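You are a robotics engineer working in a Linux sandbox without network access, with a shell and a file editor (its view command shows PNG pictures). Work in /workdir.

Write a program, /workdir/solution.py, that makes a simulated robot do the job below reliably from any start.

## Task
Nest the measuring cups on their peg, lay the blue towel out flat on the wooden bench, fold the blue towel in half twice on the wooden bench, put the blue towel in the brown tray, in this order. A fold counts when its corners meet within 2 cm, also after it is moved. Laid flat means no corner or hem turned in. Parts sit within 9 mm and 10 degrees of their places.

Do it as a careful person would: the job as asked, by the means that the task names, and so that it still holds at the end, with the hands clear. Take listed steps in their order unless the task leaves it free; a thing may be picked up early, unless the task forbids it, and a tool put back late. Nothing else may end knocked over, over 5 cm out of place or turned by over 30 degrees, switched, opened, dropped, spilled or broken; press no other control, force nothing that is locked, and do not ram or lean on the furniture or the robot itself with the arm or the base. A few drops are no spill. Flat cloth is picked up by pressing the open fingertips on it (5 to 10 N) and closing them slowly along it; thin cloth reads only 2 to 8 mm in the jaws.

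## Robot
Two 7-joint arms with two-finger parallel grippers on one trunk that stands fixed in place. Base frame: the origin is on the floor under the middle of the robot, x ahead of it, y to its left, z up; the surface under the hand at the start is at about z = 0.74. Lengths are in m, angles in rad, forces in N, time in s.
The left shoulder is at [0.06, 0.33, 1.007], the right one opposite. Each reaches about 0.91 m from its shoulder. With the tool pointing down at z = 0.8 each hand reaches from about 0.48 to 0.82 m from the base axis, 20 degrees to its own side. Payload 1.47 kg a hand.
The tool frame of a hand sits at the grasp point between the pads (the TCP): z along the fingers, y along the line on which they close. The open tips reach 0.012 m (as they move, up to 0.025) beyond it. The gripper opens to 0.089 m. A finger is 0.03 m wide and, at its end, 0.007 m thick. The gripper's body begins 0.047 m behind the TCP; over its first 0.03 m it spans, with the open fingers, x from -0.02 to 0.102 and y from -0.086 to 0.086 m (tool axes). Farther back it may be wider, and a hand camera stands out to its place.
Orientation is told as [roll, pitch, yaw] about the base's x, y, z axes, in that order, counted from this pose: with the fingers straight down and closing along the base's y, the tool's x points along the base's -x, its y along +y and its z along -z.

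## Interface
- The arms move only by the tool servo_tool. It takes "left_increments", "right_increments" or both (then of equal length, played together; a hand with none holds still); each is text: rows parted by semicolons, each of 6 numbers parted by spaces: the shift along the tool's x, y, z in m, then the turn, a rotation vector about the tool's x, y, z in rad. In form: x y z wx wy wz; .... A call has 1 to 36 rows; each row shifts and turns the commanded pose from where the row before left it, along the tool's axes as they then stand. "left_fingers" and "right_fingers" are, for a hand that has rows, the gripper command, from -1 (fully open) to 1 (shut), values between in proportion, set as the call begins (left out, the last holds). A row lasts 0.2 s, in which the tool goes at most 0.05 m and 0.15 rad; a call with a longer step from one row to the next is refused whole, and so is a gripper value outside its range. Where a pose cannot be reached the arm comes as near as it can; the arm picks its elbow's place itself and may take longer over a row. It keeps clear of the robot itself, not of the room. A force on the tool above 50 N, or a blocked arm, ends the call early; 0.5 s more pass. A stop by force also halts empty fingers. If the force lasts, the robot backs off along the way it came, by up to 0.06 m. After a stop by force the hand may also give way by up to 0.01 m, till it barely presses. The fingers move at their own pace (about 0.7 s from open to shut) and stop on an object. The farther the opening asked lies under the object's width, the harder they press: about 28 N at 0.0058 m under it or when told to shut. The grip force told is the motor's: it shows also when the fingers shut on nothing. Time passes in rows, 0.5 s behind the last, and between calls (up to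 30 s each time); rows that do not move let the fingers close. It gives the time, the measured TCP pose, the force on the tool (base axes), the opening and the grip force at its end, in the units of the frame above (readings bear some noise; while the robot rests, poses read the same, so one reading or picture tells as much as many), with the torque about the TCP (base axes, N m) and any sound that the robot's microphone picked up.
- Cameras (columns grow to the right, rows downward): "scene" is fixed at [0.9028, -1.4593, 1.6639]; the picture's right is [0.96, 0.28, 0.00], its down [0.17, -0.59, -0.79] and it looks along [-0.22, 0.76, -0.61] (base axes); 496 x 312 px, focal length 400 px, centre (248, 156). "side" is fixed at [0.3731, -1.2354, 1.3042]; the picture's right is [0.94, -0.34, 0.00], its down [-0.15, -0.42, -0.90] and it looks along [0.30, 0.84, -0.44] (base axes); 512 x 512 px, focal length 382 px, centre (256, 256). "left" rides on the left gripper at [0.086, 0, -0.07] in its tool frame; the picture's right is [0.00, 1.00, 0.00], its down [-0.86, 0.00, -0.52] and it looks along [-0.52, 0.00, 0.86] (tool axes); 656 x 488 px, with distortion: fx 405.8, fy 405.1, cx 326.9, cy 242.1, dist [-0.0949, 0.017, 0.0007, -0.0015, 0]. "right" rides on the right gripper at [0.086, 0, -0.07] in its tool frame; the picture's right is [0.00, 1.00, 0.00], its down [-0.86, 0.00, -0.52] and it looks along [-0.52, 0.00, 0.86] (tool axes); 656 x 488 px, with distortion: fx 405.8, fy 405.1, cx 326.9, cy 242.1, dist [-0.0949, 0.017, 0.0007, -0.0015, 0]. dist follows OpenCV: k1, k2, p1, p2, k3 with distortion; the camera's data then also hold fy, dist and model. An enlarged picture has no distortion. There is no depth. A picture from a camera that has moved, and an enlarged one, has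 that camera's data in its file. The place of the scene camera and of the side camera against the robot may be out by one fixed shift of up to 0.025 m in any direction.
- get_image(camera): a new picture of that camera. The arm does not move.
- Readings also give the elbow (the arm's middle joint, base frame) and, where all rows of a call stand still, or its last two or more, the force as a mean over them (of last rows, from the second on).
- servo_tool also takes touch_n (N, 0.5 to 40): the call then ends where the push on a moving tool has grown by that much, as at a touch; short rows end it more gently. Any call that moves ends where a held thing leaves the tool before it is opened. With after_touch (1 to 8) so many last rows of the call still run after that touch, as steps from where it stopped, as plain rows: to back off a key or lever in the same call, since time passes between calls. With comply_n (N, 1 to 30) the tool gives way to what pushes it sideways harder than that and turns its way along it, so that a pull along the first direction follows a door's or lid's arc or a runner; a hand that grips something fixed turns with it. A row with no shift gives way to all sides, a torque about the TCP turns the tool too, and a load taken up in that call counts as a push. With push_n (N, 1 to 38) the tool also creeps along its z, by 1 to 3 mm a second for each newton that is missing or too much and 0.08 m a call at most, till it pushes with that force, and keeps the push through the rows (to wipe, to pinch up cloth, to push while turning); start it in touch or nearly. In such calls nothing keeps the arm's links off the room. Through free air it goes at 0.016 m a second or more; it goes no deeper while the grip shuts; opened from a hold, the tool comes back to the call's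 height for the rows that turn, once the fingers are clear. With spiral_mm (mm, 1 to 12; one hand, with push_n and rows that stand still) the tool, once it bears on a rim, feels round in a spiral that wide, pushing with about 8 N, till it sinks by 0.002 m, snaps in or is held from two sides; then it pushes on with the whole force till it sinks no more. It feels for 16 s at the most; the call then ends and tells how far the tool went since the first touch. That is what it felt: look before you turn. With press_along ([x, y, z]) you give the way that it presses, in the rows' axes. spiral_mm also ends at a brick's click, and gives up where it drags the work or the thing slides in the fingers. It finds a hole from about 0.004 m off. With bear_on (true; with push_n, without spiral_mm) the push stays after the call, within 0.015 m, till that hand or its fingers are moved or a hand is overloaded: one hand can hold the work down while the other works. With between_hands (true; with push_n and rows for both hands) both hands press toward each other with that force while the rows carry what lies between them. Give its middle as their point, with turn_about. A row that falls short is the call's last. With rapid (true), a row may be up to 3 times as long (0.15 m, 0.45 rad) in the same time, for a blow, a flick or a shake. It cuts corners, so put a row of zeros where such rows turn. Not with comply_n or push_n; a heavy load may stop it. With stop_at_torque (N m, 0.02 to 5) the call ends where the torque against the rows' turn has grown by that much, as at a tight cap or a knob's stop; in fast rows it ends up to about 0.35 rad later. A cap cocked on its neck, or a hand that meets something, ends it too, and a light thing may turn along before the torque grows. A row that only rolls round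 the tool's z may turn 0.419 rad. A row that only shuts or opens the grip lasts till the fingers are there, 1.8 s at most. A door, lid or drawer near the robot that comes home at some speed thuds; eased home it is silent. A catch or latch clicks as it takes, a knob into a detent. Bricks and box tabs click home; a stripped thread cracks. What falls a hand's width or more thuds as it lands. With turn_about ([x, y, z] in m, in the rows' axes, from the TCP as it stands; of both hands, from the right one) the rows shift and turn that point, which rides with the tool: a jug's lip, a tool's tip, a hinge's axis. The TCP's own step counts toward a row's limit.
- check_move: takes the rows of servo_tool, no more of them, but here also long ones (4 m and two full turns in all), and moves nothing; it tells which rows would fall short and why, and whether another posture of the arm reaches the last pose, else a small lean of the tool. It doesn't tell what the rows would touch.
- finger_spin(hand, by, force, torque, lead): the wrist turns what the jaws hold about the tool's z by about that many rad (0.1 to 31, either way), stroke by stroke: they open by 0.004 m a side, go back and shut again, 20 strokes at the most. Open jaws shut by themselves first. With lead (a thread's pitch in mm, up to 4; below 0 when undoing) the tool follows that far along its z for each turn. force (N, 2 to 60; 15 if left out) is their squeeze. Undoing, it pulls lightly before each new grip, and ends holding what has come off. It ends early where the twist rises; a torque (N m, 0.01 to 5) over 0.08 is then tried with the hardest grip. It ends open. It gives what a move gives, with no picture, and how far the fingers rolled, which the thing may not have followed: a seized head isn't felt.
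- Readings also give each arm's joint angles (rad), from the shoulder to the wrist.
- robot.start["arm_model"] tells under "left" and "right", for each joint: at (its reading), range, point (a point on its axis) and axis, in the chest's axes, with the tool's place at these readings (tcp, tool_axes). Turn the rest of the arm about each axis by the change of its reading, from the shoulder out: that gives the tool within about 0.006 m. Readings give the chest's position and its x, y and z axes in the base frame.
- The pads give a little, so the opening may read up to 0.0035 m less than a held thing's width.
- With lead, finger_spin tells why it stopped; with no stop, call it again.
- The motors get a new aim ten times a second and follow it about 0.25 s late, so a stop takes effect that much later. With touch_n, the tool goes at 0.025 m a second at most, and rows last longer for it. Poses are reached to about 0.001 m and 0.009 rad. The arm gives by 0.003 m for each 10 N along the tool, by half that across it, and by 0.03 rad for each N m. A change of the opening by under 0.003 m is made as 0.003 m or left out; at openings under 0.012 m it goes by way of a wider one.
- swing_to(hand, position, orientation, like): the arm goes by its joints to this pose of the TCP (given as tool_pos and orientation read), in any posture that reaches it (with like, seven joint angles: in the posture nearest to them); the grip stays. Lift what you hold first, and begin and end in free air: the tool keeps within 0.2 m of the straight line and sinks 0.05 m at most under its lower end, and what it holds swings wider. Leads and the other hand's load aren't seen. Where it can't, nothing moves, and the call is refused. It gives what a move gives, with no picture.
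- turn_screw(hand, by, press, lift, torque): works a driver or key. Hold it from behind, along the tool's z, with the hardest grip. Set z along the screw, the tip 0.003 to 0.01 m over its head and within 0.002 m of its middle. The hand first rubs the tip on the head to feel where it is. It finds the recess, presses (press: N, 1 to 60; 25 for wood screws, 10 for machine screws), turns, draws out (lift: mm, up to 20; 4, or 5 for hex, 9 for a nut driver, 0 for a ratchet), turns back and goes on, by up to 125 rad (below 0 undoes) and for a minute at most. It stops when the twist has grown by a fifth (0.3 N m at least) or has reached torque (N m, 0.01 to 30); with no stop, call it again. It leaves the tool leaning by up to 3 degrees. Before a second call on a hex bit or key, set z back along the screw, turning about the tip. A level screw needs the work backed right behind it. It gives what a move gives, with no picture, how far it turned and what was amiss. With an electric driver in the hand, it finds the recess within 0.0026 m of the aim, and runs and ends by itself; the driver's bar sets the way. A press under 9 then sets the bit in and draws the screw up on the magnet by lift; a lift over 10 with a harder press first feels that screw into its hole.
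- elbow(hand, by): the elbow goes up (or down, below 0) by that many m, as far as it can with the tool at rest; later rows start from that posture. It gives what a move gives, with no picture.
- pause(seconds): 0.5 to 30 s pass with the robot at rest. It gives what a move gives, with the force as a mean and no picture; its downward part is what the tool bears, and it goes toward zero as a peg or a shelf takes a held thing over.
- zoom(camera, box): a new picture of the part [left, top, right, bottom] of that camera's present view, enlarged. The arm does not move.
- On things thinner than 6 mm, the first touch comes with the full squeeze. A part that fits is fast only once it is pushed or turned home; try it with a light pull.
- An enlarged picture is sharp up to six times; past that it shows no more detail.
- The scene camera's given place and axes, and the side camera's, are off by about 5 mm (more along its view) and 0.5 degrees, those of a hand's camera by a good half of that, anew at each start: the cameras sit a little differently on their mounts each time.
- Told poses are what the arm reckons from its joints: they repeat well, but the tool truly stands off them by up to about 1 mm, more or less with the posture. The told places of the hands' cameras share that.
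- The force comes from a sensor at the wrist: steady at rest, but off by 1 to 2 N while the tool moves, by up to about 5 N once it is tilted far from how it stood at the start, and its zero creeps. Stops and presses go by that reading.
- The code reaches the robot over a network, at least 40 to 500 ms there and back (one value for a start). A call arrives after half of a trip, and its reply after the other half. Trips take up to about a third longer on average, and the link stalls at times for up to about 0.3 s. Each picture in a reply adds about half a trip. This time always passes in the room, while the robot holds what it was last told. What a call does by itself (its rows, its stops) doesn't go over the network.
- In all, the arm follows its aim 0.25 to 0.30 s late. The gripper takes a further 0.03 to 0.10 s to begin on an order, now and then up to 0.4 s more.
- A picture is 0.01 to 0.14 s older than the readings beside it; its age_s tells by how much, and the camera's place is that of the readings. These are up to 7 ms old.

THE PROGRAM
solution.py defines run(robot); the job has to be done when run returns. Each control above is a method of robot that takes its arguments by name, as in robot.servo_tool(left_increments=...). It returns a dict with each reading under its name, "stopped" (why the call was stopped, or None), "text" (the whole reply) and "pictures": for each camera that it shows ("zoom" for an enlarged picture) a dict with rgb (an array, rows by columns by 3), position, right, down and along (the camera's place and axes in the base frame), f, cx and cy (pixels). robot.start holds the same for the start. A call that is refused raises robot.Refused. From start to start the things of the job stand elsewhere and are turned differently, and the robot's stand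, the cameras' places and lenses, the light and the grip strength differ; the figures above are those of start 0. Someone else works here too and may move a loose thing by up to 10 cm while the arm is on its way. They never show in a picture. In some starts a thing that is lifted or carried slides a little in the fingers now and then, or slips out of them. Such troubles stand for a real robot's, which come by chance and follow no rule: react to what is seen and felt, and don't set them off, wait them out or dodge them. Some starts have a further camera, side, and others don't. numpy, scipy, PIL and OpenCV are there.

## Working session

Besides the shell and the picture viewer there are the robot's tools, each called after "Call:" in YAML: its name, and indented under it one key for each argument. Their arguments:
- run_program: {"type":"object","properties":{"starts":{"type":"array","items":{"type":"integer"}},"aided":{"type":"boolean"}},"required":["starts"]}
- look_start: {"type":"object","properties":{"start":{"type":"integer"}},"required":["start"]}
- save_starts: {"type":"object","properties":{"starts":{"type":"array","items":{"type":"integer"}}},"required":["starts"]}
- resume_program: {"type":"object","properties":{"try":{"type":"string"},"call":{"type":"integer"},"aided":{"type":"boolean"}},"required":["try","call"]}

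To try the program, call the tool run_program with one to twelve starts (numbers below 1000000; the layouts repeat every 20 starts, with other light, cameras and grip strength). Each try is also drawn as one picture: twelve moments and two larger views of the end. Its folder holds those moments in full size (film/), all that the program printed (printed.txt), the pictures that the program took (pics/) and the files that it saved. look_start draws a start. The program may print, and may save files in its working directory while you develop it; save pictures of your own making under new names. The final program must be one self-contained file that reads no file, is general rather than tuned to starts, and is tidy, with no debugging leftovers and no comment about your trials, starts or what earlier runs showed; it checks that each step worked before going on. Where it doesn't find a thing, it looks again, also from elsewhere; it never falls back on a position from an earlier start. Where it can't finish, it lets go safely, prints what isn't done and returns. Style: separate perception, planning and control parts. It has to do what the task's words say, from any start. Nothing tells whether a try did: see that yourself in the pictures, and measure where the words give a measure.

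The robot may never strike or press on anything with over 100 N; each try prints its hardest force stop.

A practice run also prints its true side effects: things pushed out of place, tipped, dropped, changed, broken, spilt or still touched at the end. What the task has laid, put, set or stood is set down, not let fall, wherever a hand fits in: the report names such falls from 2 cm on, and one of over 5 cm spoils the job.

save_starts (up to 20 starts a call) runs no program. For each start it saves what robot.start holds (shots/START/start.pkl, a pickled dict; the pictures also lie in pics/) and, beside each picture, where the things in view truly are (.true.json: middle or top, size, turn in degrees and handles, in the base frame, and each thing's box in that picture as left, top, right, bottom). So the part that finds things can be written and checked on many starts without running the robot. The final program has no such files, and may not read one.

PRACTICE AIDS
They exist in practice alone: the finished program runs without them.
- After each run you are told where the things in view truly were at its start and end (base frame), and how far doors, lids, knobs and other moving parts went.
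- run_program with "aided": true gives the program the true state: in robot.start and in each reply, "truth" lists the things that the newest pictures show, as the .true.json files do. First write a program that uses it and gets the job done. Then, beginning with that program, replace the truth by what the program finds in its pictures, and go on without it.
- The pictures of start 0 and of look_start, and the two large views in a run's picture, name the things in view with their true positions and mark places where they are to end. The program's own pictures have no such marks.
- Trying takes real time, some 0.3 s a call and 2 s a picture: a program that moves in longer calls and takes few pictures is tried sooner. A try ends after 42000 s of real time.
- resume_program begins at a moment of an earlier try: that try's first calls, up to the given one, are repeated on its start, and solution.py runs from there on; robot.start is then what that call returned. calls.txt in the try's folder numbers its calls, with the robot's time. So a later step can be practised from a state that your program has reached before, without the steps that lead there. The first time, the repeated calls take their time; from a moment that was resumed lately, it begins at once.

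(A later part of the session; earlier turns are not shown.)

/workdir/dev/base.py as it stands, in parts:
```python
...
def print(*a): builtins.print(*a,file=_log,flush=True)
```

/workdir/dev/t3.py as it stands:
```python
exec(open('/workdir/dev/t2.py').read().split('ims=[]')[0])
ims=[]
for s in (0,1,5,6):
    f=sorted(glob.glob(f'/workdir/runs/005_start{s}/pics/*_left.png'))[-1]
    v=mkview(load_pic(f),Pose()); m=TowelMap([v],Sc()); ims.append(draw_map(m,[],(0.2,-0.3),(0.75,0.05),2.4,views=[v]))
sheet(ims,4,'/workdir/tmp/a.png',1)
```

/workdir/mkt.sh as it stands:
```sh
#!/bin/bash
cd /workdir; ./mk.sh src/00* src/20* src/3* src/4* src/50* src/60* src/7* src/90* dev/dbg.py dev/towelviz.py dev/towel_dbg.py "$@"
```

```bash
cd /workdir && cat src/60* src/42*
```

```text
# ----------------------------------------------------------------------------
# Control: the cups
# ----------------------------------------------------------------------------
class CupJob:
    """Finds the cups and sets them one by one into the biggest, their holes over its peg."""

    HAND = "left"
    SEARCH = [(0.7, 0.25), (0.5, 0.1), (0.42, 0.3), (0.55, 0.45)]

    def __init__(self, arms, eyes, views):
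        self.arms, self.eyes, self.model = arms, eyes, arms.model[self.HAND]
        found = [cup for cup in (find_cup(name, views) for name in CUP_RADIUS) if cup]
        if found:
            refine_mount(eyes.mounts[self.HAND], views, found)
        self.cups = {name: find_cup(name, views) for name in CUP_RADIUS}
        self.board = find_board(views)
        self.nested = {}  # the poses of the cups in the nest, in the frame of the biggest
        self.hold, self.held_parts = None, []

    def run(self):
        """True once all the cups are nested."""
        done = all(any(self.nest(name) for _ in range(6)) for name in INNER_CUPS)
        self.rise()
        return done

    def nest(self, name):
        if not ((self.cups[PEG_CUP] or self.locate(PEG_CUP)) and self.locate(name)):
            return False
        cup = self.cups[name]
        if np.linalg.norm((cup.pose.place - self.cups[PEG_CUP].pose.place)[:2]) < 0.02 and self.check(name):
            return True
        if cup.tilt > LYING:
            self.stand_up(name)
            return False
        hold = self.choose(name, handle_holds(name), self.seat(name))
        if hold is None:
            self.move_clear(name, rim_holds(name))
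        if hold is None or not self.pick(name, hold):
            return False
        if self.insert(name):
            return self.check(name)
        self.set_down(name)
        return False

    def seat(self, name):
        return seat_of(name, self.cups[PEG_CUP], [Pose(), *self.nested.values()][-1])

    def others(self, name):
        return [cup for cup in self.cups.values() if cup and cup.name != name]

    # Looking

    def rise(self):
        low = CARRY_Z + 0.04 - self.arms.place(self.HAND)[2]
        if low > 0.002:
            self.arms.shift({self.HAND: low * UP}, speed=0.12)

    def look_from(self, pose):
        self.rise()
        if self.hold:
            self.arms.travel({self.HAND: pose})
        else:
            self.arms.reach({self.HAND: pose}, {self.HAND: FULL_OPENING})
        view = self.eyes.look(self.HAND)
        view.hide([view.tool.apply(part) for part in self.held_parts if self.hold])
        return view

    def close_up(self, cup):
        middle, along = cup.pose.apply([0.025, 0, 0]), heading(cup.pose.axes[:, 0])
        around = min((wrap(along + half - self.model.azimuth(middle)) for half in (0, np.pi)), key=abs)
        return self.look_from(plan_view(self.model, middle, 0.25, around))

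    def note(self, cup):
        """Keeps a cup's pose. The nest goes with the biggest cup, whose sightings are averaged while they agree."""
        old, self.cups[cup.name] = self.cups[cup.name], cup
        if cup.name == PEG_CUP:
            if old and old.pose.distance_to(cup.pose) < 0.002 and old.pose.angle_to(cup.pose) < 0.025:
                cup.pose = old.pose.toward(cup.pose, 0.5)
            self.cups.update({name: Cup(name, cup.pose * local) for name, local in self.nested.items()})

    def refit(self, name, view):
        """Fits a cup where it was last seen; False if the view does not show it there."""
        if name == PEG_CUP:
            cup = fit_peg_cup(self.cups[name].pose, view, [self.cups[inner] for inner in self.nested])
        else:
            cup = fit_cup(name, self.cups[name].pose, [view])
        log('  refit', name, report(self.arms.robot, cup))
        if cup.share > SEEN:
            self.note(cup)
        return cup.share > SEEN

    def search(self, name):
        """Looks for a cup from higher up, first where it was last seen and then all about; the nest by its top cup."""
        top, local = [(name, Pose()), *(self.nested.items() if name == PEG_CUP else [])][-1]
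        views = []
        for place in [cup.pose.place for cup in [self.cups[name]] if cup] + self.SEARCH:
            views.append(self.look_from(plan_view(self.model, at_height(place, BENCH_Z), 0.45, lean=0.37)))
            cup = find_cup(top, views[-2:])
            log('  search', top, cup and report(self.arms.robot, cup))
            if cup:
                self.note(Cup(name, cup.pose * local.inverse(), cup.share))
                return True
        return False

    def locate(self, name):
        """Sees a cup from close by; False if it is nowhere to be found."""
        for _ in range(3):
            if self.cups[name] and self.refit(name, self.close_up(self.cups[name])):
                return True
            if not self.search(name):
                break
        return False

    def see_held(self, name):
        """Finds how the cup now lies in the fingers; gives the view with that cup hidden, or None if it is lost."""
        if not self.holds():
            return None
        view = self.eyes.look(self.HAND)
        tool = view.tool
        cup = fit_cup(name, tool * self.hold.tool.inverse(), [view], (40, 25, 15, 8, 4), NEAR)
        log('  held', name, 'change', (cup.pose.inverse() * tool).offset_from(self.hold.tool) * 1000, report(self.arms.robot, cup))
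        if cup.share > SEEN:
            self.hold = Hold(cup.pose.inverse() * tool, self.hold.width)
        self.held_parts = [self.hold.tool.inverse().apply(part) for part in cup_parts(name)]
        view.hide(cup.parts())
        self.cups[name] = Cup(name, Pose(at_height(cup.pose.place, BENCH_Z + CUP_HEIGHT + 0.006), cup.pose.axes))
        return view

    def check(self, name):
        """Looks whether a cup sits in its place in the nest."""
        view = self.close_up(self.cups[PEG_CUP])
        cup = fit_cup(name, self.seat(name), [view], (5, 3), NEAR, nested=True)
        peg_cup = fit_peg_cup(self.cups[PEG_CUP].pose, view, [cup] + [self.cups[inner] for inner in self.nested])
        log('  check', report(self.arms.robot, peg_cup), '\n       ', report(self.arms.robot, cup), '\n        local', (peg_cup.pose.inverse() * cup.pose).offset_from(Pose()) * 1000, is_seated(cup, peg_cup), peg_shows(view, peg_cup))
        if peg_cup.share < SEEN:
            self.locate(PEG_CUP)
        if peg_cup.share < SEEN or not (is_seated(cup, peg_cup) and peg_shows(view, peg_cup)):
            return False
        self.nested[name] = peg_cup.pose.inverse() * cup.pose
        self.note(peg_cup)
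        return True

    # Handling

    def holds(self):
        if self.hold and abs(self.arms.opening(self.HAND) - self.hold.width) > min(0.005, 0.8 * self.hold.width):
            self.let_go()
        return self.hold is not None

    def let_go(self, by=0.012):
        self.arms.grip({self.HAND: self.hold.width + by})
        self.hold = None

    def stand_up(self, name):
        """Takes a cup that lies on its side across its body and sets it down upright."""
        middle = self.cups[name].pose.apply([0.02, 0, -CUP_HEIGHT / 2])
        views = [self.look_from(plan_view(self.model, middle, 0.28, around)) for around in (-1.6, 0.0, 1.6)]
        self.cups[name] = fit_cup(name, self.cups[name].pose, views, (16, 12, 8, 5, 3))
        log('  lying', report(self.arms.robot, self.cups[name]))
        self.move_clear(name, body_holds(name))

    def move_clear(self, name, holds):
        """Takes a cup by the best of these holds and stands it where its handle is free."""
        hold = self.choose(name, holds)
        if hold and self.pick(name, hold):
            self.set_down(name)

    def choose(self, name, holds, goal=None):
        hold = plan_hold(self.model, self.cups[name], holds, self.others(name), self.board, goal)
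        log('  hold', hold and (hold.tool.place, hold.tool.axes[:, 0], hold.tool.axes[:, 2], self.model.posture(self.cups[name].pose * hold.tool)))
        return hold

    def pick(self, name, hold):
        """Takes a cup and lifts it; True if it is in the hand."""
        before = self.cups[name].pose * hold.tool * APPROACH
        if not self.arms.reach({self.HAND: Pose(at_height(before.place, max(before.place[2], CARRY_Z + 0.03)), before.axes)}, {self.HAND: hold.opening}):
            return False
        self.arms.move(self.HAND, before)
        cup = self.cups[name]
        if cup.tilt < LYING:
            cup = fit_cup(name, cup.pose, [self.eyes.look(self.HAND)], (16, 10, 6, 3), NEAR)
        log('  pregrasp', name, report(self.arms.robot, cup))
        if cup.share < SEEN or cup.pose.distance_to(self.cups[name].pose) > 0.008:
            return False
        tool = cup.pose * hold.tool
        self.arms.follow({self.HAND: [tool * Pose([0, 0, -0.03]), tool]}, speed=0.05, touch_n=4)
        if self.arms.pose(self.HAND).distance_to(tool) > 0.005:
            self.arms.move(self.HAND, before)
            return False
        self.arms.grip({self.HAND: hold.width - 0.008})
        self.hold = hold
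        if self.holds():
            self.arms.follow({self.HAND: plan_lift(cup, hold, self.others(name), self.board)}, speed=0.08)
        return self.holds()

    def insert(self, name):
        """Carries the cup in the hand to the nest and lets it go just over its seat."""
        def tool_at(height):
            return self.seat(name) * Pose(height * UP) * self.hold.tool

        clear = CUP_HEIGHT + 0.004
        for _ in range(4):
            view = self.see_held(name)
            if view is None:
                return False
            aim = plan_aim(self.model, view, tool_at(clear), self.cups[PEG_CUP])
            self.arms.travel({self.HAND: aim}, speed=0.2)
            view = self.see_held(name)
            if view is None:
                return False
            if not self.refit(PEG_CUP, view):
                self.search(PEG_CUP)
                continue
            self.arms.follow({self.HAND: [tool_at(clear + 0.025), tool_at(clear)]}, speed=0.12)
            if self.see_held(name) is None:
                return False
            down = tool_at(release_height(self.hold))
            if self.arms.follow({self.HAND: [tool_at(clear), tool_at(0.025)]}, speed=0.03, touch_n=2.5):
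                self.arms.move(self.HAND, down, speed=0.03, touch_n=2.5)
            if self.holds() and self.arms.pose(self.HAND).distance_to(down) > 0.005:
                self.arms.shift({self.HAND: 0.06 * UP}, speed=0.08)
                continue
            if self.hold:
                self.let_go()
            self.cups[name] = Cup(name, self.seat(name))
            return True
        return False

    def set_down(self, name):
        """Stands the cup in the hand, if there is one, on a free part of the board."""
        if self.see_held(name) is None:
            return
        pose = self.board and plan_set_down(self.model, name, self.hold, self.others(name), self.board)
        tool = pose * self.hold.tool if pose else self.arms.pose(self.HAND).moved(-0.1 * UP)
        self.arms.shift({self.HAND: 0.04 * UP})
        self.arms.travel({self.HAND: tool.moved(0.11 * UP)}, speed=0.2)
        self.arms.follow({self.HAND: [tool.moved(0.02 * UP), tool.moved(-0.002 * UP)]}, touch_n=2)
        if self.holds():
            self.cups[name] = Cup(name, self.arms.pose(self.HAND) * self.hold.tool.inverse())
            self.let_go(SLACK_OPENING)
            self.arms.move(self.HAND, self.arms.pose(self.HAND) * Pose([0, 0, -0.06]), speed=0.08)


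# ----------------------------------------------------------------------------
# Planning: cups
# ----------------------------------------------------------------------------
NEST_STEP = 0.005
CARRY_Z = BENCH_Z + BOARD_THICK + CUP_HEIGHT + PEG_HEIGHT + 0.01
SLACK_OPENING = 0.022
APPROACH = Pose([0, 0, -0.05])
LYING = 0.9  # the tilt from which a cup has to be stood up first


def box_gap(points, low, high):
    beyond = np.maximum(np.subtract(low, points), np.subtract(points, high))
    return np.linalg.norm(np.maximum(beyond, 0), axis=-1) + np.minimum(beyond.max(-1), 0)


def cup_gap(cup, points, handle=True):
    """How far each point lies from a cup, its body taken as solid."""
    local = cup.pose.inverse().apply(points)
    radial = np.c_[np.hypot(local[:, 0], local[:, 1]), local[:, 2]]
    gaps = box_gap(radial, (-1, -CUP_HEIGHT), (CUP_RADIUS[cup.name], 0))
    for part in cup_parts(cup.name)[1:] if handle else []:
        gaps = np.minimum(gaps, box_gap(local, part.min(0), part.max(0)))
    return gaps


def room_at(points, cups, board):
    """The least gap between these points and the bench, the board and the cups."""
    gaps = [points[:, 2] - BENCH_Z] + [cup_gap(cup, points) for cup in cups]
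    if board is not None:
        gaps.append(np.maximum(board.gap(points), points[:, 2] - BENCH_Z - BOARD_THICK))
    return min(gap.min() for gap in gaps)


def filled(parts):
    """Points all over and through these convex bodies."""
    shares = np.linspace(0, 1, 6)[:, None, None, None]
    return np.unique(np.concatenate([(shares * part[:, None] + (1 - shares) * part[None]).reshape(-1, 3)
                                     for part in parts]).round(4), axis=0)


@lru_cache(maxsize=None)
def hand_points(opening):
    return filled(hand_parts(opening))


class Hold:
    """A way to hold a cup: the tool's pose in the cup's frame, and the width between the pads."""

    def __init__(self, tool, width):
        self.tool, self.width = tool, width
        self.opening = min(width + SLACK_OPENING, FULL_OPENING)


def handle_holds(name):
    """Holds on the edges of a cup's handle, each with its drawback."""
    for along in np.linspace(CUP_RADIUS[name] + 0.021, 0.082, 4):
        for yaw in (0.0, np.pi):
            for pitch in (0.0, 0.2, -0.2, 0.4, -0.4):
                for depth in (0.009, 0.0065):
                    axes = tool_axes(yaw, (pitch, 0.0))
                    tips = np.array([along, 0.0, 0.008 * abs(pitch) - depth])
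                    yield (Hold(Pose(tips - tip_reach(0.02) * axes[:, 2], axes), 2 * HANDLE_HALF),
                           1.5 * abs(pitch) + 200 * (0.009 - depth) + 4 * abs(along - 0.068) + 0.15 * (yaw > 0))


def rim_holds(name):
    """Holds on a cup's wall, with one finger inside, each with its drawback."""
    radius = CUP_RADIUS[name]
    width = 0.002 + 0.012 ** 2 / (2 * radius)
    for around in np.radians(np.arange(60, 301, 20)):
        for half in (0.0, np.pi):
            axes = tool_axes(around + np.pi / 2 + half)
            tips = at_height((radius - width / 2) * direction(around), -0.016)
            yield Hold(Pose(tips - tip_reach(width) * axes[:, 2], axes), width), 0.0


def body_holds(name):
    """Holds across a cup's body that slant in past its mouth, each with its drawback."""
    width = 2 * CUP_RADIUS[name]
    for around in np.radians(np.arange(0, 360, 10)):
        for slant in (0.6, 0.8, 1.0, -0.6, -0.8, -1.0):
            for depth, past in ((0.016, 0.010), (0.022, 0.010), (0.022, 0.005), (0.027, 0.005)):
                axes = turn([0, 0, around]) @ tool_axes(0.0, (slant, 0.0))
                tips = np.array([0.0, 0.0, -depth]) + past * axes[:, 2]
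                yield Hold(Pose(tips - tip_reach(width) * axes[:, 2], axes), width), abs(abs(slant) - 0.75) + 60 * (0.01 - past)


def plan_hold(model, cup, holds, others, board, goal=None):
    """The best of the holds that has room and is in reach, also with the cup at its goal; or None."""
    rated = []
    for hold, drawback in holds:
        points = (cup.pose * hold.tool).apply(hand_points(hold.opening))
        room = room_at(points, others, board)
        if hold.width > HANDLE_HALF:
            room = min(room, cup_gap(cup, points, hold.width > 0.03).min() + 0.002)
        if room > 0.0005:
            rated.append((drawback + 150 * max(0.006 - room, 0), hold))
    best, least = None, np.inf
    for drawback, hold in sorted(rated, key=lambda entry: entry[0]):
        if drawback >= least:
            break
        tools = [pose * hold.tool for pose in (cup.pose, goal or cup.pose)]
        strain = max(model.strain(tool) for tool in tools + [tools[0] * APPROACH, tools[0].moved(0.09 * UP)])
        cost = drawback + 0.2 * strain + 5 * max(strain - 1.03, 0)
        if cost < least:
            best, least = hold, cost
    return best


def plan_lift(cup, hold, others, board):
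    """The tool's way up to carrying height; where there is room it leads in over the board at once."""
    points = np.concatenate(cup.parts() + [(cup.pose * hold.tool).apply(hand_points(hold.opening))])
    rise, first = (CARRY_Z - points[:, 2].min()) * UP, 0.016 * UP
    inward = at_height(board.middle - cup.pose.place[:2], 0.0) if board else np.zeros(3)
    ways = [(first + share * inward, rise + share * inward) for share in (0.4, 0.3, 0.2, 0.1)]
    for low, high in ways:
        if all(room_at(points + first + share * (low - first), others, None) > 0.008 for share in (0.3, 0.6, 1.0)):
            return [(cup.pose * hold.tool).moved(by) for by in (first, low, high)]
    return [(cup.pose * hold.tool).moved(rise)]


def plan_set_down(model, name, hold, others, board):
    """A pose in which a held cup can be stood on a free part of the board, or None."""
    points = np.concatenate(cup_parts(name) + [hold.tool.apply(hand_points(hold.opening))])
    spans = board.size / 2 - CUP_RADIUS[name] - 0.01
    spots = board.at(box(np.linspace(-spans[0], spans[0], 7), np.linspace(-spans[1], spans[1], 4), (0,))[:, :2])
    best, least = None, 1.2
    for spot in spots:
        outward = model.azimuth(spot) - heading(hold.tool.axes[:, 2])
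        for yaw in outward + np.arange(0, 6, np.pi / 3):
            pose = Pose(at_height(spot, BENCH_Z + BOARD_THICK + CUP_HEIGHT), turn([0, 0, yaw]))
            cramped = 20 * max(0.04 - min([1.0] + [cup_gap(cup, pose.apply(points)).min() for cup in others]), 0)
            if cramped < min(0.7, least) and (cost := cramped + model.strain(pose * hold.tool)) < least:
                best, least = pose, cost
    return best


def seat_of(name, peg_cup, under):
    """Where a cup belongs: its hole round the peg and its body in the cup under it, given in the biggest's frame."""
    peg = np.array([HOLE_X, 0.0, 0.0])
    twist = Pose(peg, turn([0, 0, 0.4 * heading(peg - under.place)])) * Pose(-peg)
    return peg_cup.pose * Pose(UP * NEST_STEP * (INNER_CUPS.index(name) + 1)) * twist


def is_seated(cup, peg_cup):
    """Whether a cup lies level in the nest, as deep as it belongs and with the peg through its hole."""
    local = peg_cup.pose.inverse() * cup.pose
    hole, depth = local.apply([HOLE_X, 0, 0]), NEST_STEP * (INNER_CUPS.index(cup.name) + 1)
    return (cup.share > SEEN and np.hypot(hole[0] - HOLE_X, hole[1]) < 0.0045 and np.hypot(*local.place[:2]) < 0.008
            and abs(local.place[2] - depth) < 0.005 and abs(hole[2] - depth) < 0.005)


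def plan_aim(model, view, over, peg_cup):
    """A pose near the one over the nest from which the camera sees the nest past the cup in the hand.

    The view is any in which that cup is hidden.
    """
    body, peg = (peg_cup.pose.apply(part) for part in cup_parts(PEG_CUP, True))
    rated = []
    for offset in box(np.arange(-0.12, 0.13, 0.03), np.arange(-0.12, 0.13, 0.03), (0.04, 0.07)):
        pose = over.moved(offset)
        seen = [view.shows(view.project((view.tool * pose.inverse()).apply(part))).mean() for part in (body, peg)]
        rated.append((seen[0] + seen[1] ** 4 - 1.5 * np.linalg.norm(offset), pose))
    limit = max(1.0, model.strain(over))
    return next((pose for _, pose in sorted(rated, key=lambda entry: -entry[0]) if model.strain(pose) <= limit), over)


def release_height(hold):
    """How far over its seat a cup is let go, so that the fingertips stay above the handle under it."""
    lowest = min(hold.tool.apply(part)[:, 2].min() for part in finger_parts(hold.width))
    return max(-lowest - NEST_STEP, 0.0) + 0.0005
```

```bash
cd /workdir && sed -i -E 's/\bplan_lift\b/plan_hoist/g' src/44* src/70* && grep -n "plan_lift\|plan_hoist" src/* dev/run_t4.py dev/towel_dbg.py tmp/t3.py; ./mkt.sh dev/run_t4.py; python3 - <<'E'
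import ast, collections
n=collections.Counter()
for x in ast.parse(open('/workdir/solution.py').read()).body:
    if isinstance(x,(ast.FunctionDef,ast.ClassDef)): n[x.name]+=1
    elif isinstance(x,ast.Assign):
        for t in x.targets:
            for y in ast.walk(t):
                if isinstance(y,ast.Name): n[y.id]+=1
print([k for k,v in n.items() if v>1])
E
python3 -m pyflakes solution.py 2>&1 | head
```

```text
src/42_plan_cups.py:112:def plan_lift(cup, hold, others, board):
src/44_plan_towel.py:197:def plan_hoist(models, scene, pair):
src/44_plan_towel.py:224:                lift = plan_hoist(models, scene, pair)
src/60_cupjob.py:195:            self.arms.follow({self.HAND: plan_lift(cup, hold, self.others(name), self.board)}, speed=0.08)
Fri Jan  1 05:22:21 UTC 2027
['order_pairs', 'shake', 'close_shots']
python3.13: No module named pyflakes
```

Call:
run_program:
  starts: [0,1,2,4,5,6,7,8,9,10,13,15]
  aided: true

```text
start 0: the program ran to its end; ended at 605 s after 312 calls; force stops 0; side effects: none; picture: runs/032_start0/film.png
truly, at the start (base frame, m): teal measuring cup middle [0.438, 0.175, 0.784], turned -91.0 degrees; yellow measuring cup middle [0.403, 0.354, 0.772], turned -114.0 degrees; pink measuring cup middle [0.585, 0.193, 0.772], turned 179.0 degrees; orange measuring cup middle [0.678, 0.066, 0.756], turned 1.0 degrees; white measuring cup middle [0.668, 0.331, 0.772], turned 101.0 degrees; blue towel middle [0.412, -0.174, 0.765], its own corners [[0.491, -0.258, 0.741], [0.449, -0.118, 0.76], [0.411, -0.122, 0.815], [0.359, -0.29, 0.742]], 22% lying open; wooden bench top [0.665, -0.16, 0.74], turned -90.0 degrees; linen tray top [0.472, -0.551, 0.746], turned -80.0 degrees; cup board middle [0.535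, 0.232, 0.746], turned -91.0 degrees
truly, at the end (base frame, m): teal measuring cup middle [0.438, 0.175, 0.784], turned -91.0 degrees; yellow measuring cup middle [0.433, 0.176, 0.777], turned -91.0 degrees; pink measuring cup middle [0.43, 0.176, 0.782], turned -91.0 degrees; orange measuring cup middle [0.426, 0.176, 0.787], turned -90.0 degrees; white measuring cup middle [0.424, 0.176, 0.792], turned -90.0 degrees; blue towel middle [0.486, -0.152, 0.746], its own corners [[0.578, -0.376, 0.742], [0.679, -0.064, 0.747], [0.45, -0.023, 0.742], [0.278, -0.293, 0.741]], 73% lying open; wooden bench top [0.665, -0.16, 0.74], turned -90.0 degrees; linen tray top [0.472, -0.551, 0.746], turned -80.0 degrees; cup board middle [0.535, 0.232, 0.746], turned -91.0 degrees

start 1: the program ran to its end; ended at 586 s after 276 calls; force stops 0; side effects: none; picture: runs/032_start1/film.png
truly, at the start (base frame, m): teal measuring cup middle [0.376, 0.245, 0.784], turned -93.0 degrees; yellow measuring cup middle [0.342, 0.414, 0.774], turned -36.0 degrees; pink measuring cup middle [0.528, 0.246, 0.772], turned -163.0 degrees; orange measuring cup middle [0.742, 0.291, 0.76], turned 142.0 degrees; white measuring cup middle [0.556, 0.413, 0.772], turned -145.0 degrees; blue towel middle [0.448, -0.02, 0.759], its own corners [[0.518, -0.128, 0.741], [0.47, 0.037, 0.741], [0.515, 0.026, 0.761], [0.332, -0.106, 0.742]], 29% lying open; wooden bench top [0.665, -0.06, 0.74], turned -90.0 degrees; linen tray top [0.459, -0.418, 0.746], turned -103.0 degrees; cup board middle [0.476, 0.299, 0.746], turned -93.0 degrees
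truly, at the end (base frame, m): teal measuring cup middle [0.376, 0.245, 0.784], turned -92.0 degrees; yellow measuring cup middle [0.371, 0.244, 0.777], turned -93.0 degrees; pink measuring cup middle [0.368, 0.245, 0.782], turned -93.0 degrees; orange measuring cup middle [0.365, 0.245, 0.787], turned -94.0 degrees; white measuring cup middle [0.362, 0.244, 0.792], turned -94.0 degrees; blue towel middle [0.554, 0.099, 0.757], its own corners [[0.518, 0.158, 0.745], [0.583, 0.08, 0.741], [0.52, 0.094, 0.741], [0.597, 0.135, 0.779]], 19% lying open; wooden bench top [0.665, -0.06, 0.74], turned -90.0 degrees; linen tray top [0.459, -0.418, 0.746], turned -103.0 degrees; cup board middle [0.476, 0.299, 0.746], turned -93.0 degrees

start 2: the program ran to its end; ended at 560 s after 234 calls; force stops 0; side effects: none; picture: runs/032_start2/film.png
truly, at the start (base frame, m): teal measuring cup middle [0.344, 0.186, 0.784], turned -90.0 degrees; yellow measuring cup middle [0.354, 0.348, 0.772], turned 158.0 degrees; pink measuring cup middle [0.491, 0.205, 0.772], turned 180.0 degrees; orange measuring cup middle [0.602, 0.197, 0.772], turned 23.0 degrees; white measuring cup middle [0.57, 0.346, 0.772], turned 124.0 degrees; blue towel middle [0.403, -0.055, 0.761], its own corners [[0.498, -0.135, 0.741], [0.423, 0.003, 0.752], [0.448, -0.01, 0.762], [0.335, -0.171, 0.742]], 27% lying open; wooden bench top [0.615, -0.11, 0.74], turned -90.0 degrees; linen tray top [0.424, -0.418, 0.746], turned -94.0 degrees; cup board middle [0.441, 0.244, 0.746], turned -90.0 degrees; brown tray middle [0.424, -0.418, 0.757], turned -94.0 degrees
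truly, at the end (base frame, m): teal measuring cup middle [0.344, 0.186, 0.784], turned -90.0 degrees; yellow measuring cup middle [0.388, 0.344, 0.772], turned 158.0 degrees; pink measuring cup middle [0.491, 0.205, 0.772], turned 180.0 degrees; orange measuring cup middle [0.602, 0.197, 0.772], turned 23.0 degrees; white measuring cup middle [0.57, 0.346, 0.772], turned 124.0 degrees; blue towel middle [0.597, -0.088, 0.744], its own corners [[0.401, -0.238, 0.741], [0.759, -0.214, 0.756], [0.74, 0.066, 0.75], [0.449, 0.047, 0.741]], 74% lying open; wooden bench top [0.615, -0.11, 0.74], turned -90.0 degrees; linen tray top [0.424, -0.418, 0.746], turned -94.0 degrees; cup board middle [0.441, 0.244, 0.746], turned -90.0 degrees

start 4: the program ran to its end; ended at 661 s after 319 calls; force stops 0; side effects: none; picture: runs/032_start4/film.png
truly, at the start (base frame, m): teal measuring cup middle [0.352, 0.195, 0.784], turned -29.0 degrees; yellow measuring cup middle [0.383, 0.382, 0.772], turned 137.0 degrees; pink measuring cup middle [0.511, 0.243, 0.772], turned 173.0 degrees; orange measuring cup middle [0.641, 0.104, 0.757], turned 31.0 degrees; white measuring cup middle [0.627, 0.388, 0.772], turned 152.0 degrees; blue towel middle [0.422, -0.187, 0.761], its own corners [[0.538, -0.233, 0.743], [0.421, -0.116, 0.759], [0.437, -0.127, 0.774], [0.382, -0.307, 0.761]], 26% lying open; wooden bench top [0.615, -0.11, 0.74], turned -90.0 degrees; linen tray top [0.398, -0.419, 0.746], turned -80.0 degrees; cup board middle [0.466, 0.288, 0.746], turned -97.0 degrees; brown tray middle [0.398, -0.419, 0.757], turned -80.0 degrees
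truly, at the end (base frame, m): teal measuring cup middle [0.351, 0.195, 0.784], turned -30.0 degrees; yellow measuring cup middle [0.349, 0.192, 0.777], turned -31.0 degrees; pink measuring cup middle [0.348, 0.188, 0.782], turned -30.0 degrees; orange measuring cup middle [0.346, 0.186, 0.787], turned -30.0 degrees; white measuring cup middle [0.344, 0.183, 0.792], turned -31.0 degrees; blue towel middle [0.441, -0.046, 0.745], its own corners [[0.502, 0.074, 0.743], [0.522, 0.075, 0.745], [0.484, 0.08, 0.741], [0.506, 0.017, 0.741]], 28% lying open; wooden bench top [0.615, -0.11, 0.74], turned -90.0 degrees; linen tray top [0.398, -0.419, 0.746], turned -80.0 degrees; brown tray middle [0.398, -0.419, 0.757], turned -80.0 degrees; cup board middle [0.466, 0.288, 0.746], turned -97.0 degrees

start 5: the program ran to its end; ended at 734 s after 351 calls; force stops 0; side effects: none; picture: runs/032_start5/film.png
truly, at the start (base frame, m): teal measuring cup middle [0.367, 0.225, 0.784], turned -28.0 degrees; yellow measuring cup middle [0.42, 0.469, 0.772], turned 180.0 degrees; pink measuring cup middle [0.514, 0.297, 0.772], turned 175.0 degrees; orange measuring cup middle [0.704, 0.246, 0.757], turned 71.0 degrees; white measuring cup middle [0.582, 0.455, 0.772], turned 111.0 degrees; blue towel middle [0.445, -0.039, 0.761], its own corners [[0.532, -0.132, 0.741], [0.459, 0.016, 0.741], [0.516, 0.082, 0.755], [0.341, -0.14, 0.741]], 29% lying open; wooden bench top [0.615, -0.06, 0.74], turned -90.0 degrees; linen tray top [0.395, -0.432, 0.746], turned -91.0 degrees; cup board middle [0.468, 0.34, 0.746], turned -95.0 degrees
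truly, at the end (base frame, m): teal measuring cup middle [0.366, 0.225, 0.784], turned -30.0 degrees; yellow measuring cup middle [0.363, 0.222, 0.777], turned -30.0 degrees; pink measuring cup middle [0.362, 0.218, 0.782], turned -28.0 degrees; orange measuring cup middle [0.359, 0.216, 0.787], turned -28.0 degrees; white measuring cup middle [0.357, 0.214, 0.792], turned -29.0 degrees; blue towel middle [0.398, -0.439, 0.751], its own corners [[0.502, -0.329, 0.749], [0.515, -0.394, 0.747], [0.472, -0.342, 0.749], [0.513, -0.403, 0.762]], 28% lying open; wooden bench top [0.615, -0.06, 0.74], turned -90.0 degrees; linen tray top [0.395, -0.432, 0.746], turned -91.0 degrees; brown tray middle [0.395, -0.432, 0.757], turned -91.0 degrees; cup board middle [0.468, 0.34, 0.746], turned -95.0 degrees

start 6: the program ran to its end; ended at 586 s after 271 calls; force stops 0; side effects: none; picture: runs/032_start6/film.png
truly, at the start (base frame, m): teal measuring cup middle [0.335, 0.226, 0.784], turned -100.0 degrees; yellow measuring cup middle [0.357, 0.465, 0.764], turned 147.0 degrees; pink measuring cup middle [0.498, 0.286, 0.772], turned -178.0 degrees; orange measuring cup middle [0.682, 0.187, 0.757], turned 66.0 degrees; white measuring cup middle [0.595, 0.387, 0.772], turned -168.0 degrees; blue towel middle [0.435, -0.12, 0.762], its own corners [[0.552, -0.184, 0.741], [0.424, -0.073, 0.741], [0.46, -0.072, 0.774], [0.405, -0.251, 0.742]], 26% lying open; wooden bench top [0.615, -0.06, 0.74], turned -90.0 degrees; linen tray top [0.428, -0.435, 0.746], turned -88.0 degrees; cup board middle [0.447, 0.323, 0.746], turned -88.0 degrees
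truly, at the end (base frame, m): teal measuring cup middle [0.335, 0.226, 0.784], turned -100.0 degrees; yellow measuring cup middle [0.331, 0.227, 0.777], turned -101.0 degrees; pink measuring cup middle [0.327, 0.227, 0.782], turned -100.0 degrees; orange measuring cup middle [0.325, 0.228, 0.787], turned -100.0 degrees; white measuring cup middle [0.322, 0.228, 0.792], turned -100.0 degrees; blue towel middle [0.564, -0.073, 0.744], its own corners [[0.435, 0.142, 0.741], [0.387, -0.262, 0.746], [0.686, -0.3, 0.741], [0.659, 0.065, 0.741]], 80% lying open; wooden bench top [0.615, -0.06, 0.74], turned -90.0 degrees; linen tray top [0.428, -0.435, 0.746], turned -88.0 degrees; cup board middle [0.447, 0.323, 0.746], turned -88.0 degrees

start 7: the program ran to its end; ended at 701 s after 334 calls; force stops 0; side effects: none; picture: runs/032_start7/film.png
truly, at the start (base frame, m): teal measuring cup middle [0.349, 0.186, 0.784], turned -88.0 degrees; yellow measuring cup middle [0.309, 0.345, 0.772], turned 79.0 degrees; pink measuring cup middle [0.495, 0.211, 0.772], turned -178.0 degrees; orange measuring cup middle [0.645, 0.115, 0.765], turned -14.0 degrees; white measuring cup middle [0.565, 0.345, 0.772], turned 81.0 degrees; blue towel middle [0.412, -0.042, 0.763], its own corners [[0.502, -0.13, 0.741], [0.436, 0.02, 0.756], [0.459, 0.0, 0.789], [0.355, -0.161, 0.741]], 24% lying open; wooden bench top [0.615, -0.11, 0.74], turned -90.0 degrees; linen tray top [0.434, -0.468, 0.746], turned -91.0 degrees; cup board middle [0.443, 0.248, 0.746], turned -88.0 degrees
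truly, at the end (base frame, m): teal measuring cup middle [0.348, 0.186, 0.784], turned -88.0 degrees; yellow measuring cup middle [0.344, 0.186, 0.777], turned -87.0 degrees; pink measuring cup middle [0.34, 0.186, 0.782], turned -88.0 degrees; orange measuring cup middle [0.338, 0.186, 0.787], turned -87.0 degrees; white measuring cup middle [0.334, 0.186, 0.792], turned -88.0 degrees; blue towel middle [0.436, -0.46, 0.751], its own corners [[0.535, -0.364, 0.763], [0.541, -0.385, 0.749], [0.54, -0.401, 0.769], [0.536, -0.395, 0.755]], 28% lying open; wooden bench top [0.615, -0.11, 0.74], turned -90.0 degrees; linen tray top [0.434, -0.468, 0.746], turned -91.0 degrees; brown tray middle [0.434, -0.468, 0.757], turned -91.0 degrees; cup board middle [0.443, 0.248, 0.746], turned -88.0 degrees

start 8: the program ran to its end; ended at 643 s after 312 calls; force stops 0; side effects: none; picture: runs/032_start8/film.png
truly, at the start (base frame, m): teal measuring cup middle [0.386, 0.244, 0.784], turned -91.0 degrees; yellow measuring cup middle [0.339, 0.402, 0.772], turned 115.0 degrees; pink measuring cup middle [0.518, 0.217, 0.772], turned 180.0 degrees; orange measuring cup middle [0.74, 0.286, 0.76], turned 86.0 degrees; white measuring cup middle [0.579, 0.368, 0.772], turned 114.0 degrees; blue towel middle [0.522, -0.045, 0.761], its own corners [[0.639, -0.107, 0.741], [0.522, 0.0, 0.741], [0.564, 0.016, 0.757], [0.427, -0.172, 0.742]], 30% lying open; wooden bench top [0.665, -0.06, 0.74], turned -90.0 degrees; linen tray top [0.459, -0.446, 0.746], turned -95.0 degrees; cup board middle [0.483, 0.301, 0.746], turned -91.0 degrees
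truly, at the end (base frame, m): teal measuring cup middle [0.385, 0.244, 0.784], turned -91.0 degrees; yellow measuring cup middle [0.38, 0.242, 0.777], turned -91.0 degrees; pink measuring cup middle [0.377, 0.242, 0.782], turned -91.0 degrees; orange measuring cup middle [0.374, 0.243, 0.787], turned -90.0 degrees; white measuring cup middle [0.371, 0.244, 0.792], turned -91.0 degrees; blue towel middle [0.457, -0.029, 0.749], its own corners [[0.43, -0.061, 0.749], [0.582, 0.072, 0.746], [0.314, -0.011, 0.741], [0.375, -0.036, 0.741]], 32% lying open; wooden bench top [0.665, -0.06, 0.74], turned -90.0 degrees; linen tray top [0.459, -0.446, 0.746], turned -95.0 degrees; cup board middle [0.483, 0.301, 0.746], turned -91.0 degrees

start 9: the program ran to its end; ended at 815 s after 375 calls; force stops 0; side effects: none; picture: runs/032_start9/film.png
truly, at the start (base frame, m): teal measuring cup middle [0.313, 0.208, 0.784], turned -72.0 degrees; yellow measuring cup middle [0.353, 0.383, 0.772], turned -106.0 degrees; pink measuring cup middle [0.5, 0.227, 0.772], turned 177.0 degrees; orange measuring cup middle [0.645, 0.184, 0.772], turned 65.0 degrees; white measuring cup middle [0.531, 0.425, 0.759], turned -168.0 degrees; blue towel middle [0.495, -0.078, 0.762], its own corners [[0.562, -0.194, 0.741], [0.517, -0.029, 0.741], [0.559, -0.059, 0.788], [0.37, -0.167, 0.741]], 29% lying open; wooden bench top [0.615, -0.11, 0.74], turned -90.0 degrees; linen tray top [0.407, -0.401, 0.746], turned -79.0 degrees; cup board middle [0.452, 0.268, 0.746], turned -93.0 degrees
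truly, at the end (base frame, m): teal measuring cup middle [0.312, 0.208, 0.784], turned -72.0 degrees; yellow measuring cup middle [0.308, 0.207, 0.777], turned -72.0 degrees; pink measuring cup middle [0.305, 0.206, 0.782], turned -72.0 degrees; orange measuring cup middle [0.302, 0.206, 0.787], turned -72.0 degrees; white measuring cup middle [0.299, 0.206, 0.792], turned -71.0 degrees; blue towel middle [0.452, -0.078, 0.745], its own corners [[0.483, 0.04, 0.746], [0.509, 0.033, 0.75], [0.543, 0.039, 0.741], [0.481, 0.037, 0.744]], 29% lying open; wooden bench top [0.615, -0.11, 0.74], turned -90.0 degrees; linen tray top [0.407, -0.401, 0.746], turned -79.0 degrees; cup board middle [0.452, 0.268, 0.746], turned -93.0 degrees; brown tray middle [0.407, -0.401, 0.757], turned -79.0 degrees

start 10: the program ran to its end; ended at 620 s after 250 calls; force stops 0; side effects: none; picture: runs/032_start10/film.png
truly, at the start (base frame, m): teal measuring cup middle [0.348, 0.191, 0.784], turned 13.0 degrees; yellow measuring cup middle [0.253, 0.378, 0.772], turned -159.0 degrees; pink measuring cup middle [0.49, 0.241, 0.772], turned -178.0 degrees; orange measuring cup middle [0.651, 0.224, 0.762], turned 150.0 degrees; white measuring cup middle [0.445, 0.413, 0.772], turned 175.0 degrees; blue towel middle [0.452, -0.117, 0.761], its own corners [[0.57, -0.157, 0.741], [0.447, -0.048, 0.748], [0.479, -0.055, 0.776], [0.416, -0.251, 0.742]], 26% lying open; wooden bench top [0.615, -0.11, 0.74], turned -90.0 degrees; linen tray top [0.425, -0.451, 0.746], turned -79.0 degrees; cup board middle [0.439, 0.279, 0.746], turned -88.0 degrees; brown tray middle [0.425, -0.451, 0.757], turned -79.0 degrees
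truly, at the end (base frame, m): teal measuring cup middle [0.348, 0.19, 0.784], turned 13.0 degrees; yellow measuring cup middle [0.349, 0.186, 0.777], turned 13.0 degrees; pink measuring cup middle [0.349, 0.183, 0.782], turned 13.0 degrees; orange measuring cup middle [0.35, 0.18, 0.787], turned 13.0 degrees; white measuring cup middle [0.35, 0.177, 0.792], turned 12.0 degrees; blue towel middle [0.564, -0.121, 0.752], its own corners [[0.553, 0.023, 0.743], [0.47, -0.238, 0.762], [0.38, -0.17, 0.751], [0.623, 0.043, 0.746]], 33% lying open; wooden bench top [0.615, -0.11, 0.74], turned -90.0 degrees; linen tray top [0.425, -0.451, 0.746], turned -79.0 degrees; cup board middle [0.439, 0.279, 0.746], turned -88.0 degrees

start 13: the program ran to its end; ended at 766 s after 378 calls; force stops 1, the hardest at 68 N; side effects: none; picture: runs/032_start13/film.png
truly, at the start (base frame, m): teal measuring cup middle [0.373, 0.189, 0.784], turned -83.0 degrees; yellow measuring cup middle [0.336, 0.376, 0.772], turned -141.0 degrees; pink measuring cup middle [0.505, 0.226, 0.772], turned -173.0 degrees; orange measuring cup middle [0.685, 0.183, 0.76], turned 51.0 degrees; white measuring cup middle [0.617, 0.324, 0.772], turned 81.0 degrees; blue towel middle [0.371, -0.082, 0.761], its own corners [[0.462, -0.164, 0.741], [0.386, -0.009, 0.741], [0.412, -0.04, 0.768], [0.274, -0.188, 0.741]], 25% lying open; wooden bench top [0.615, -0.11, 0.74], turned -90.0 degrees; linen tray top [0.397, -0.45, 0.746], turned -85.0 degrees; cup board middle [0.451, 0.258, 0.746], turned -83.0 degrees; brown tray middle [0.397, -0.45, 0.757], turned -85.0 degrees
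truly, at the end (base frame, m): teal measuring cup middle [0.373, 0.189, 0.784], turned -83.0 degrees; yellow measuring cup middle [0.368, 0.19, 0.777], turned -83.0 degrees; pink measuring cup middle [0.365, 0.189, 0.782], turned -83.0 degrees; orange measuring cup middle [0.362, 0.188, 0.787], turned -84.0 degrees; white measuring cup middle [0.359, 0.188, 0.792], turned -83.0 degrees; blue towel middle [0.489, -0.097, 0.743], its own corners [[0.659, -0.192, 0.742], [0.62, -0.203, 0.746], [0.515, 0.082, 0.743], [0.555, 0.091, 0.741]], 50% lying open; wooden bench top [0.615, -0.11, 0.74], turned -90.0 degrees; linen tray top [0.397, -0.45, 0.746], turned -85.0 degrees; cup board middle [0.451, 0.258, 0.746], turned -83.0 degrees

start 15: the program ran to its end; ended at 802 s after 400 calls; force stops 0; side effects: none; picture: runs/032_start15/film.png
truly, at the start (base frame, m): teal measuring cup middle [0.371, 0.283, 0.784], turned -77.0 degrees; yellow measuring cup middle [0.34, 0.459, 0.772], turned -125.0 degrees; pink measuring cup middle [0.528, 0.322, 0.772], turned -134.0 degrees; orange measuring cup middle [0.703, 0.327, 0.757], turned 111.0 degrees; white measuring cup middle [0.527, 0.509, 0.772], turned 163.0 degrees; blue towel middle [0.467, 0.046, 0.76], its own corners [[0.565, -0.033, 0.742], [0.468, 0.096, 0.741], [0.508, 0.103, 0.761], [0.375, -0.062, 0.742]], 28% lying open; wooden bench top [0.615, -0.01, 0.74], turned -90.0 degrees; linen tray top [0.401, -0.383, 0.746], turned -79.0 degrees; cup board middle [0.451, 0.362, 0.746], turned -77.0 degrees
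truly, at the end (base frame, m): teal measuring cup middle [0.384, 0.284, 0.784], turned -77.0 degrees; yellow measuring cup middle [0.379, 0.283, 0.777], turned -77.0 degrees; pink measuring cup middle [0.378, 0.284, 0.782], turned -78.0 degrees; orange measuring cup middle [0.375, 0.284, 0.787], turned -77.0 degrees; white measuring cup middle [0.373, 0.284, 0.792], turned -77.0 degrees; blue towel middle [0.451, -0.028, 0.745], its own corners [[0.515, 0.093, 0.755], [0.518, 0.059, 0.763], [0.524, 0.081, 0.741], [0.509, 0.09, 0.744]], 27% lying open; wooden bench top [0.615, -0.01, 0.74], turned -90.0 degrees; linen tray top [0.401, -0.383, 0.746], turned -79.0 degrees; cup board middle [0.451, 0.362, 0.746], turned -77.0 degrees; brown tray middle [0.401, -0.383, 0.757], turned -79.0 degrees
```

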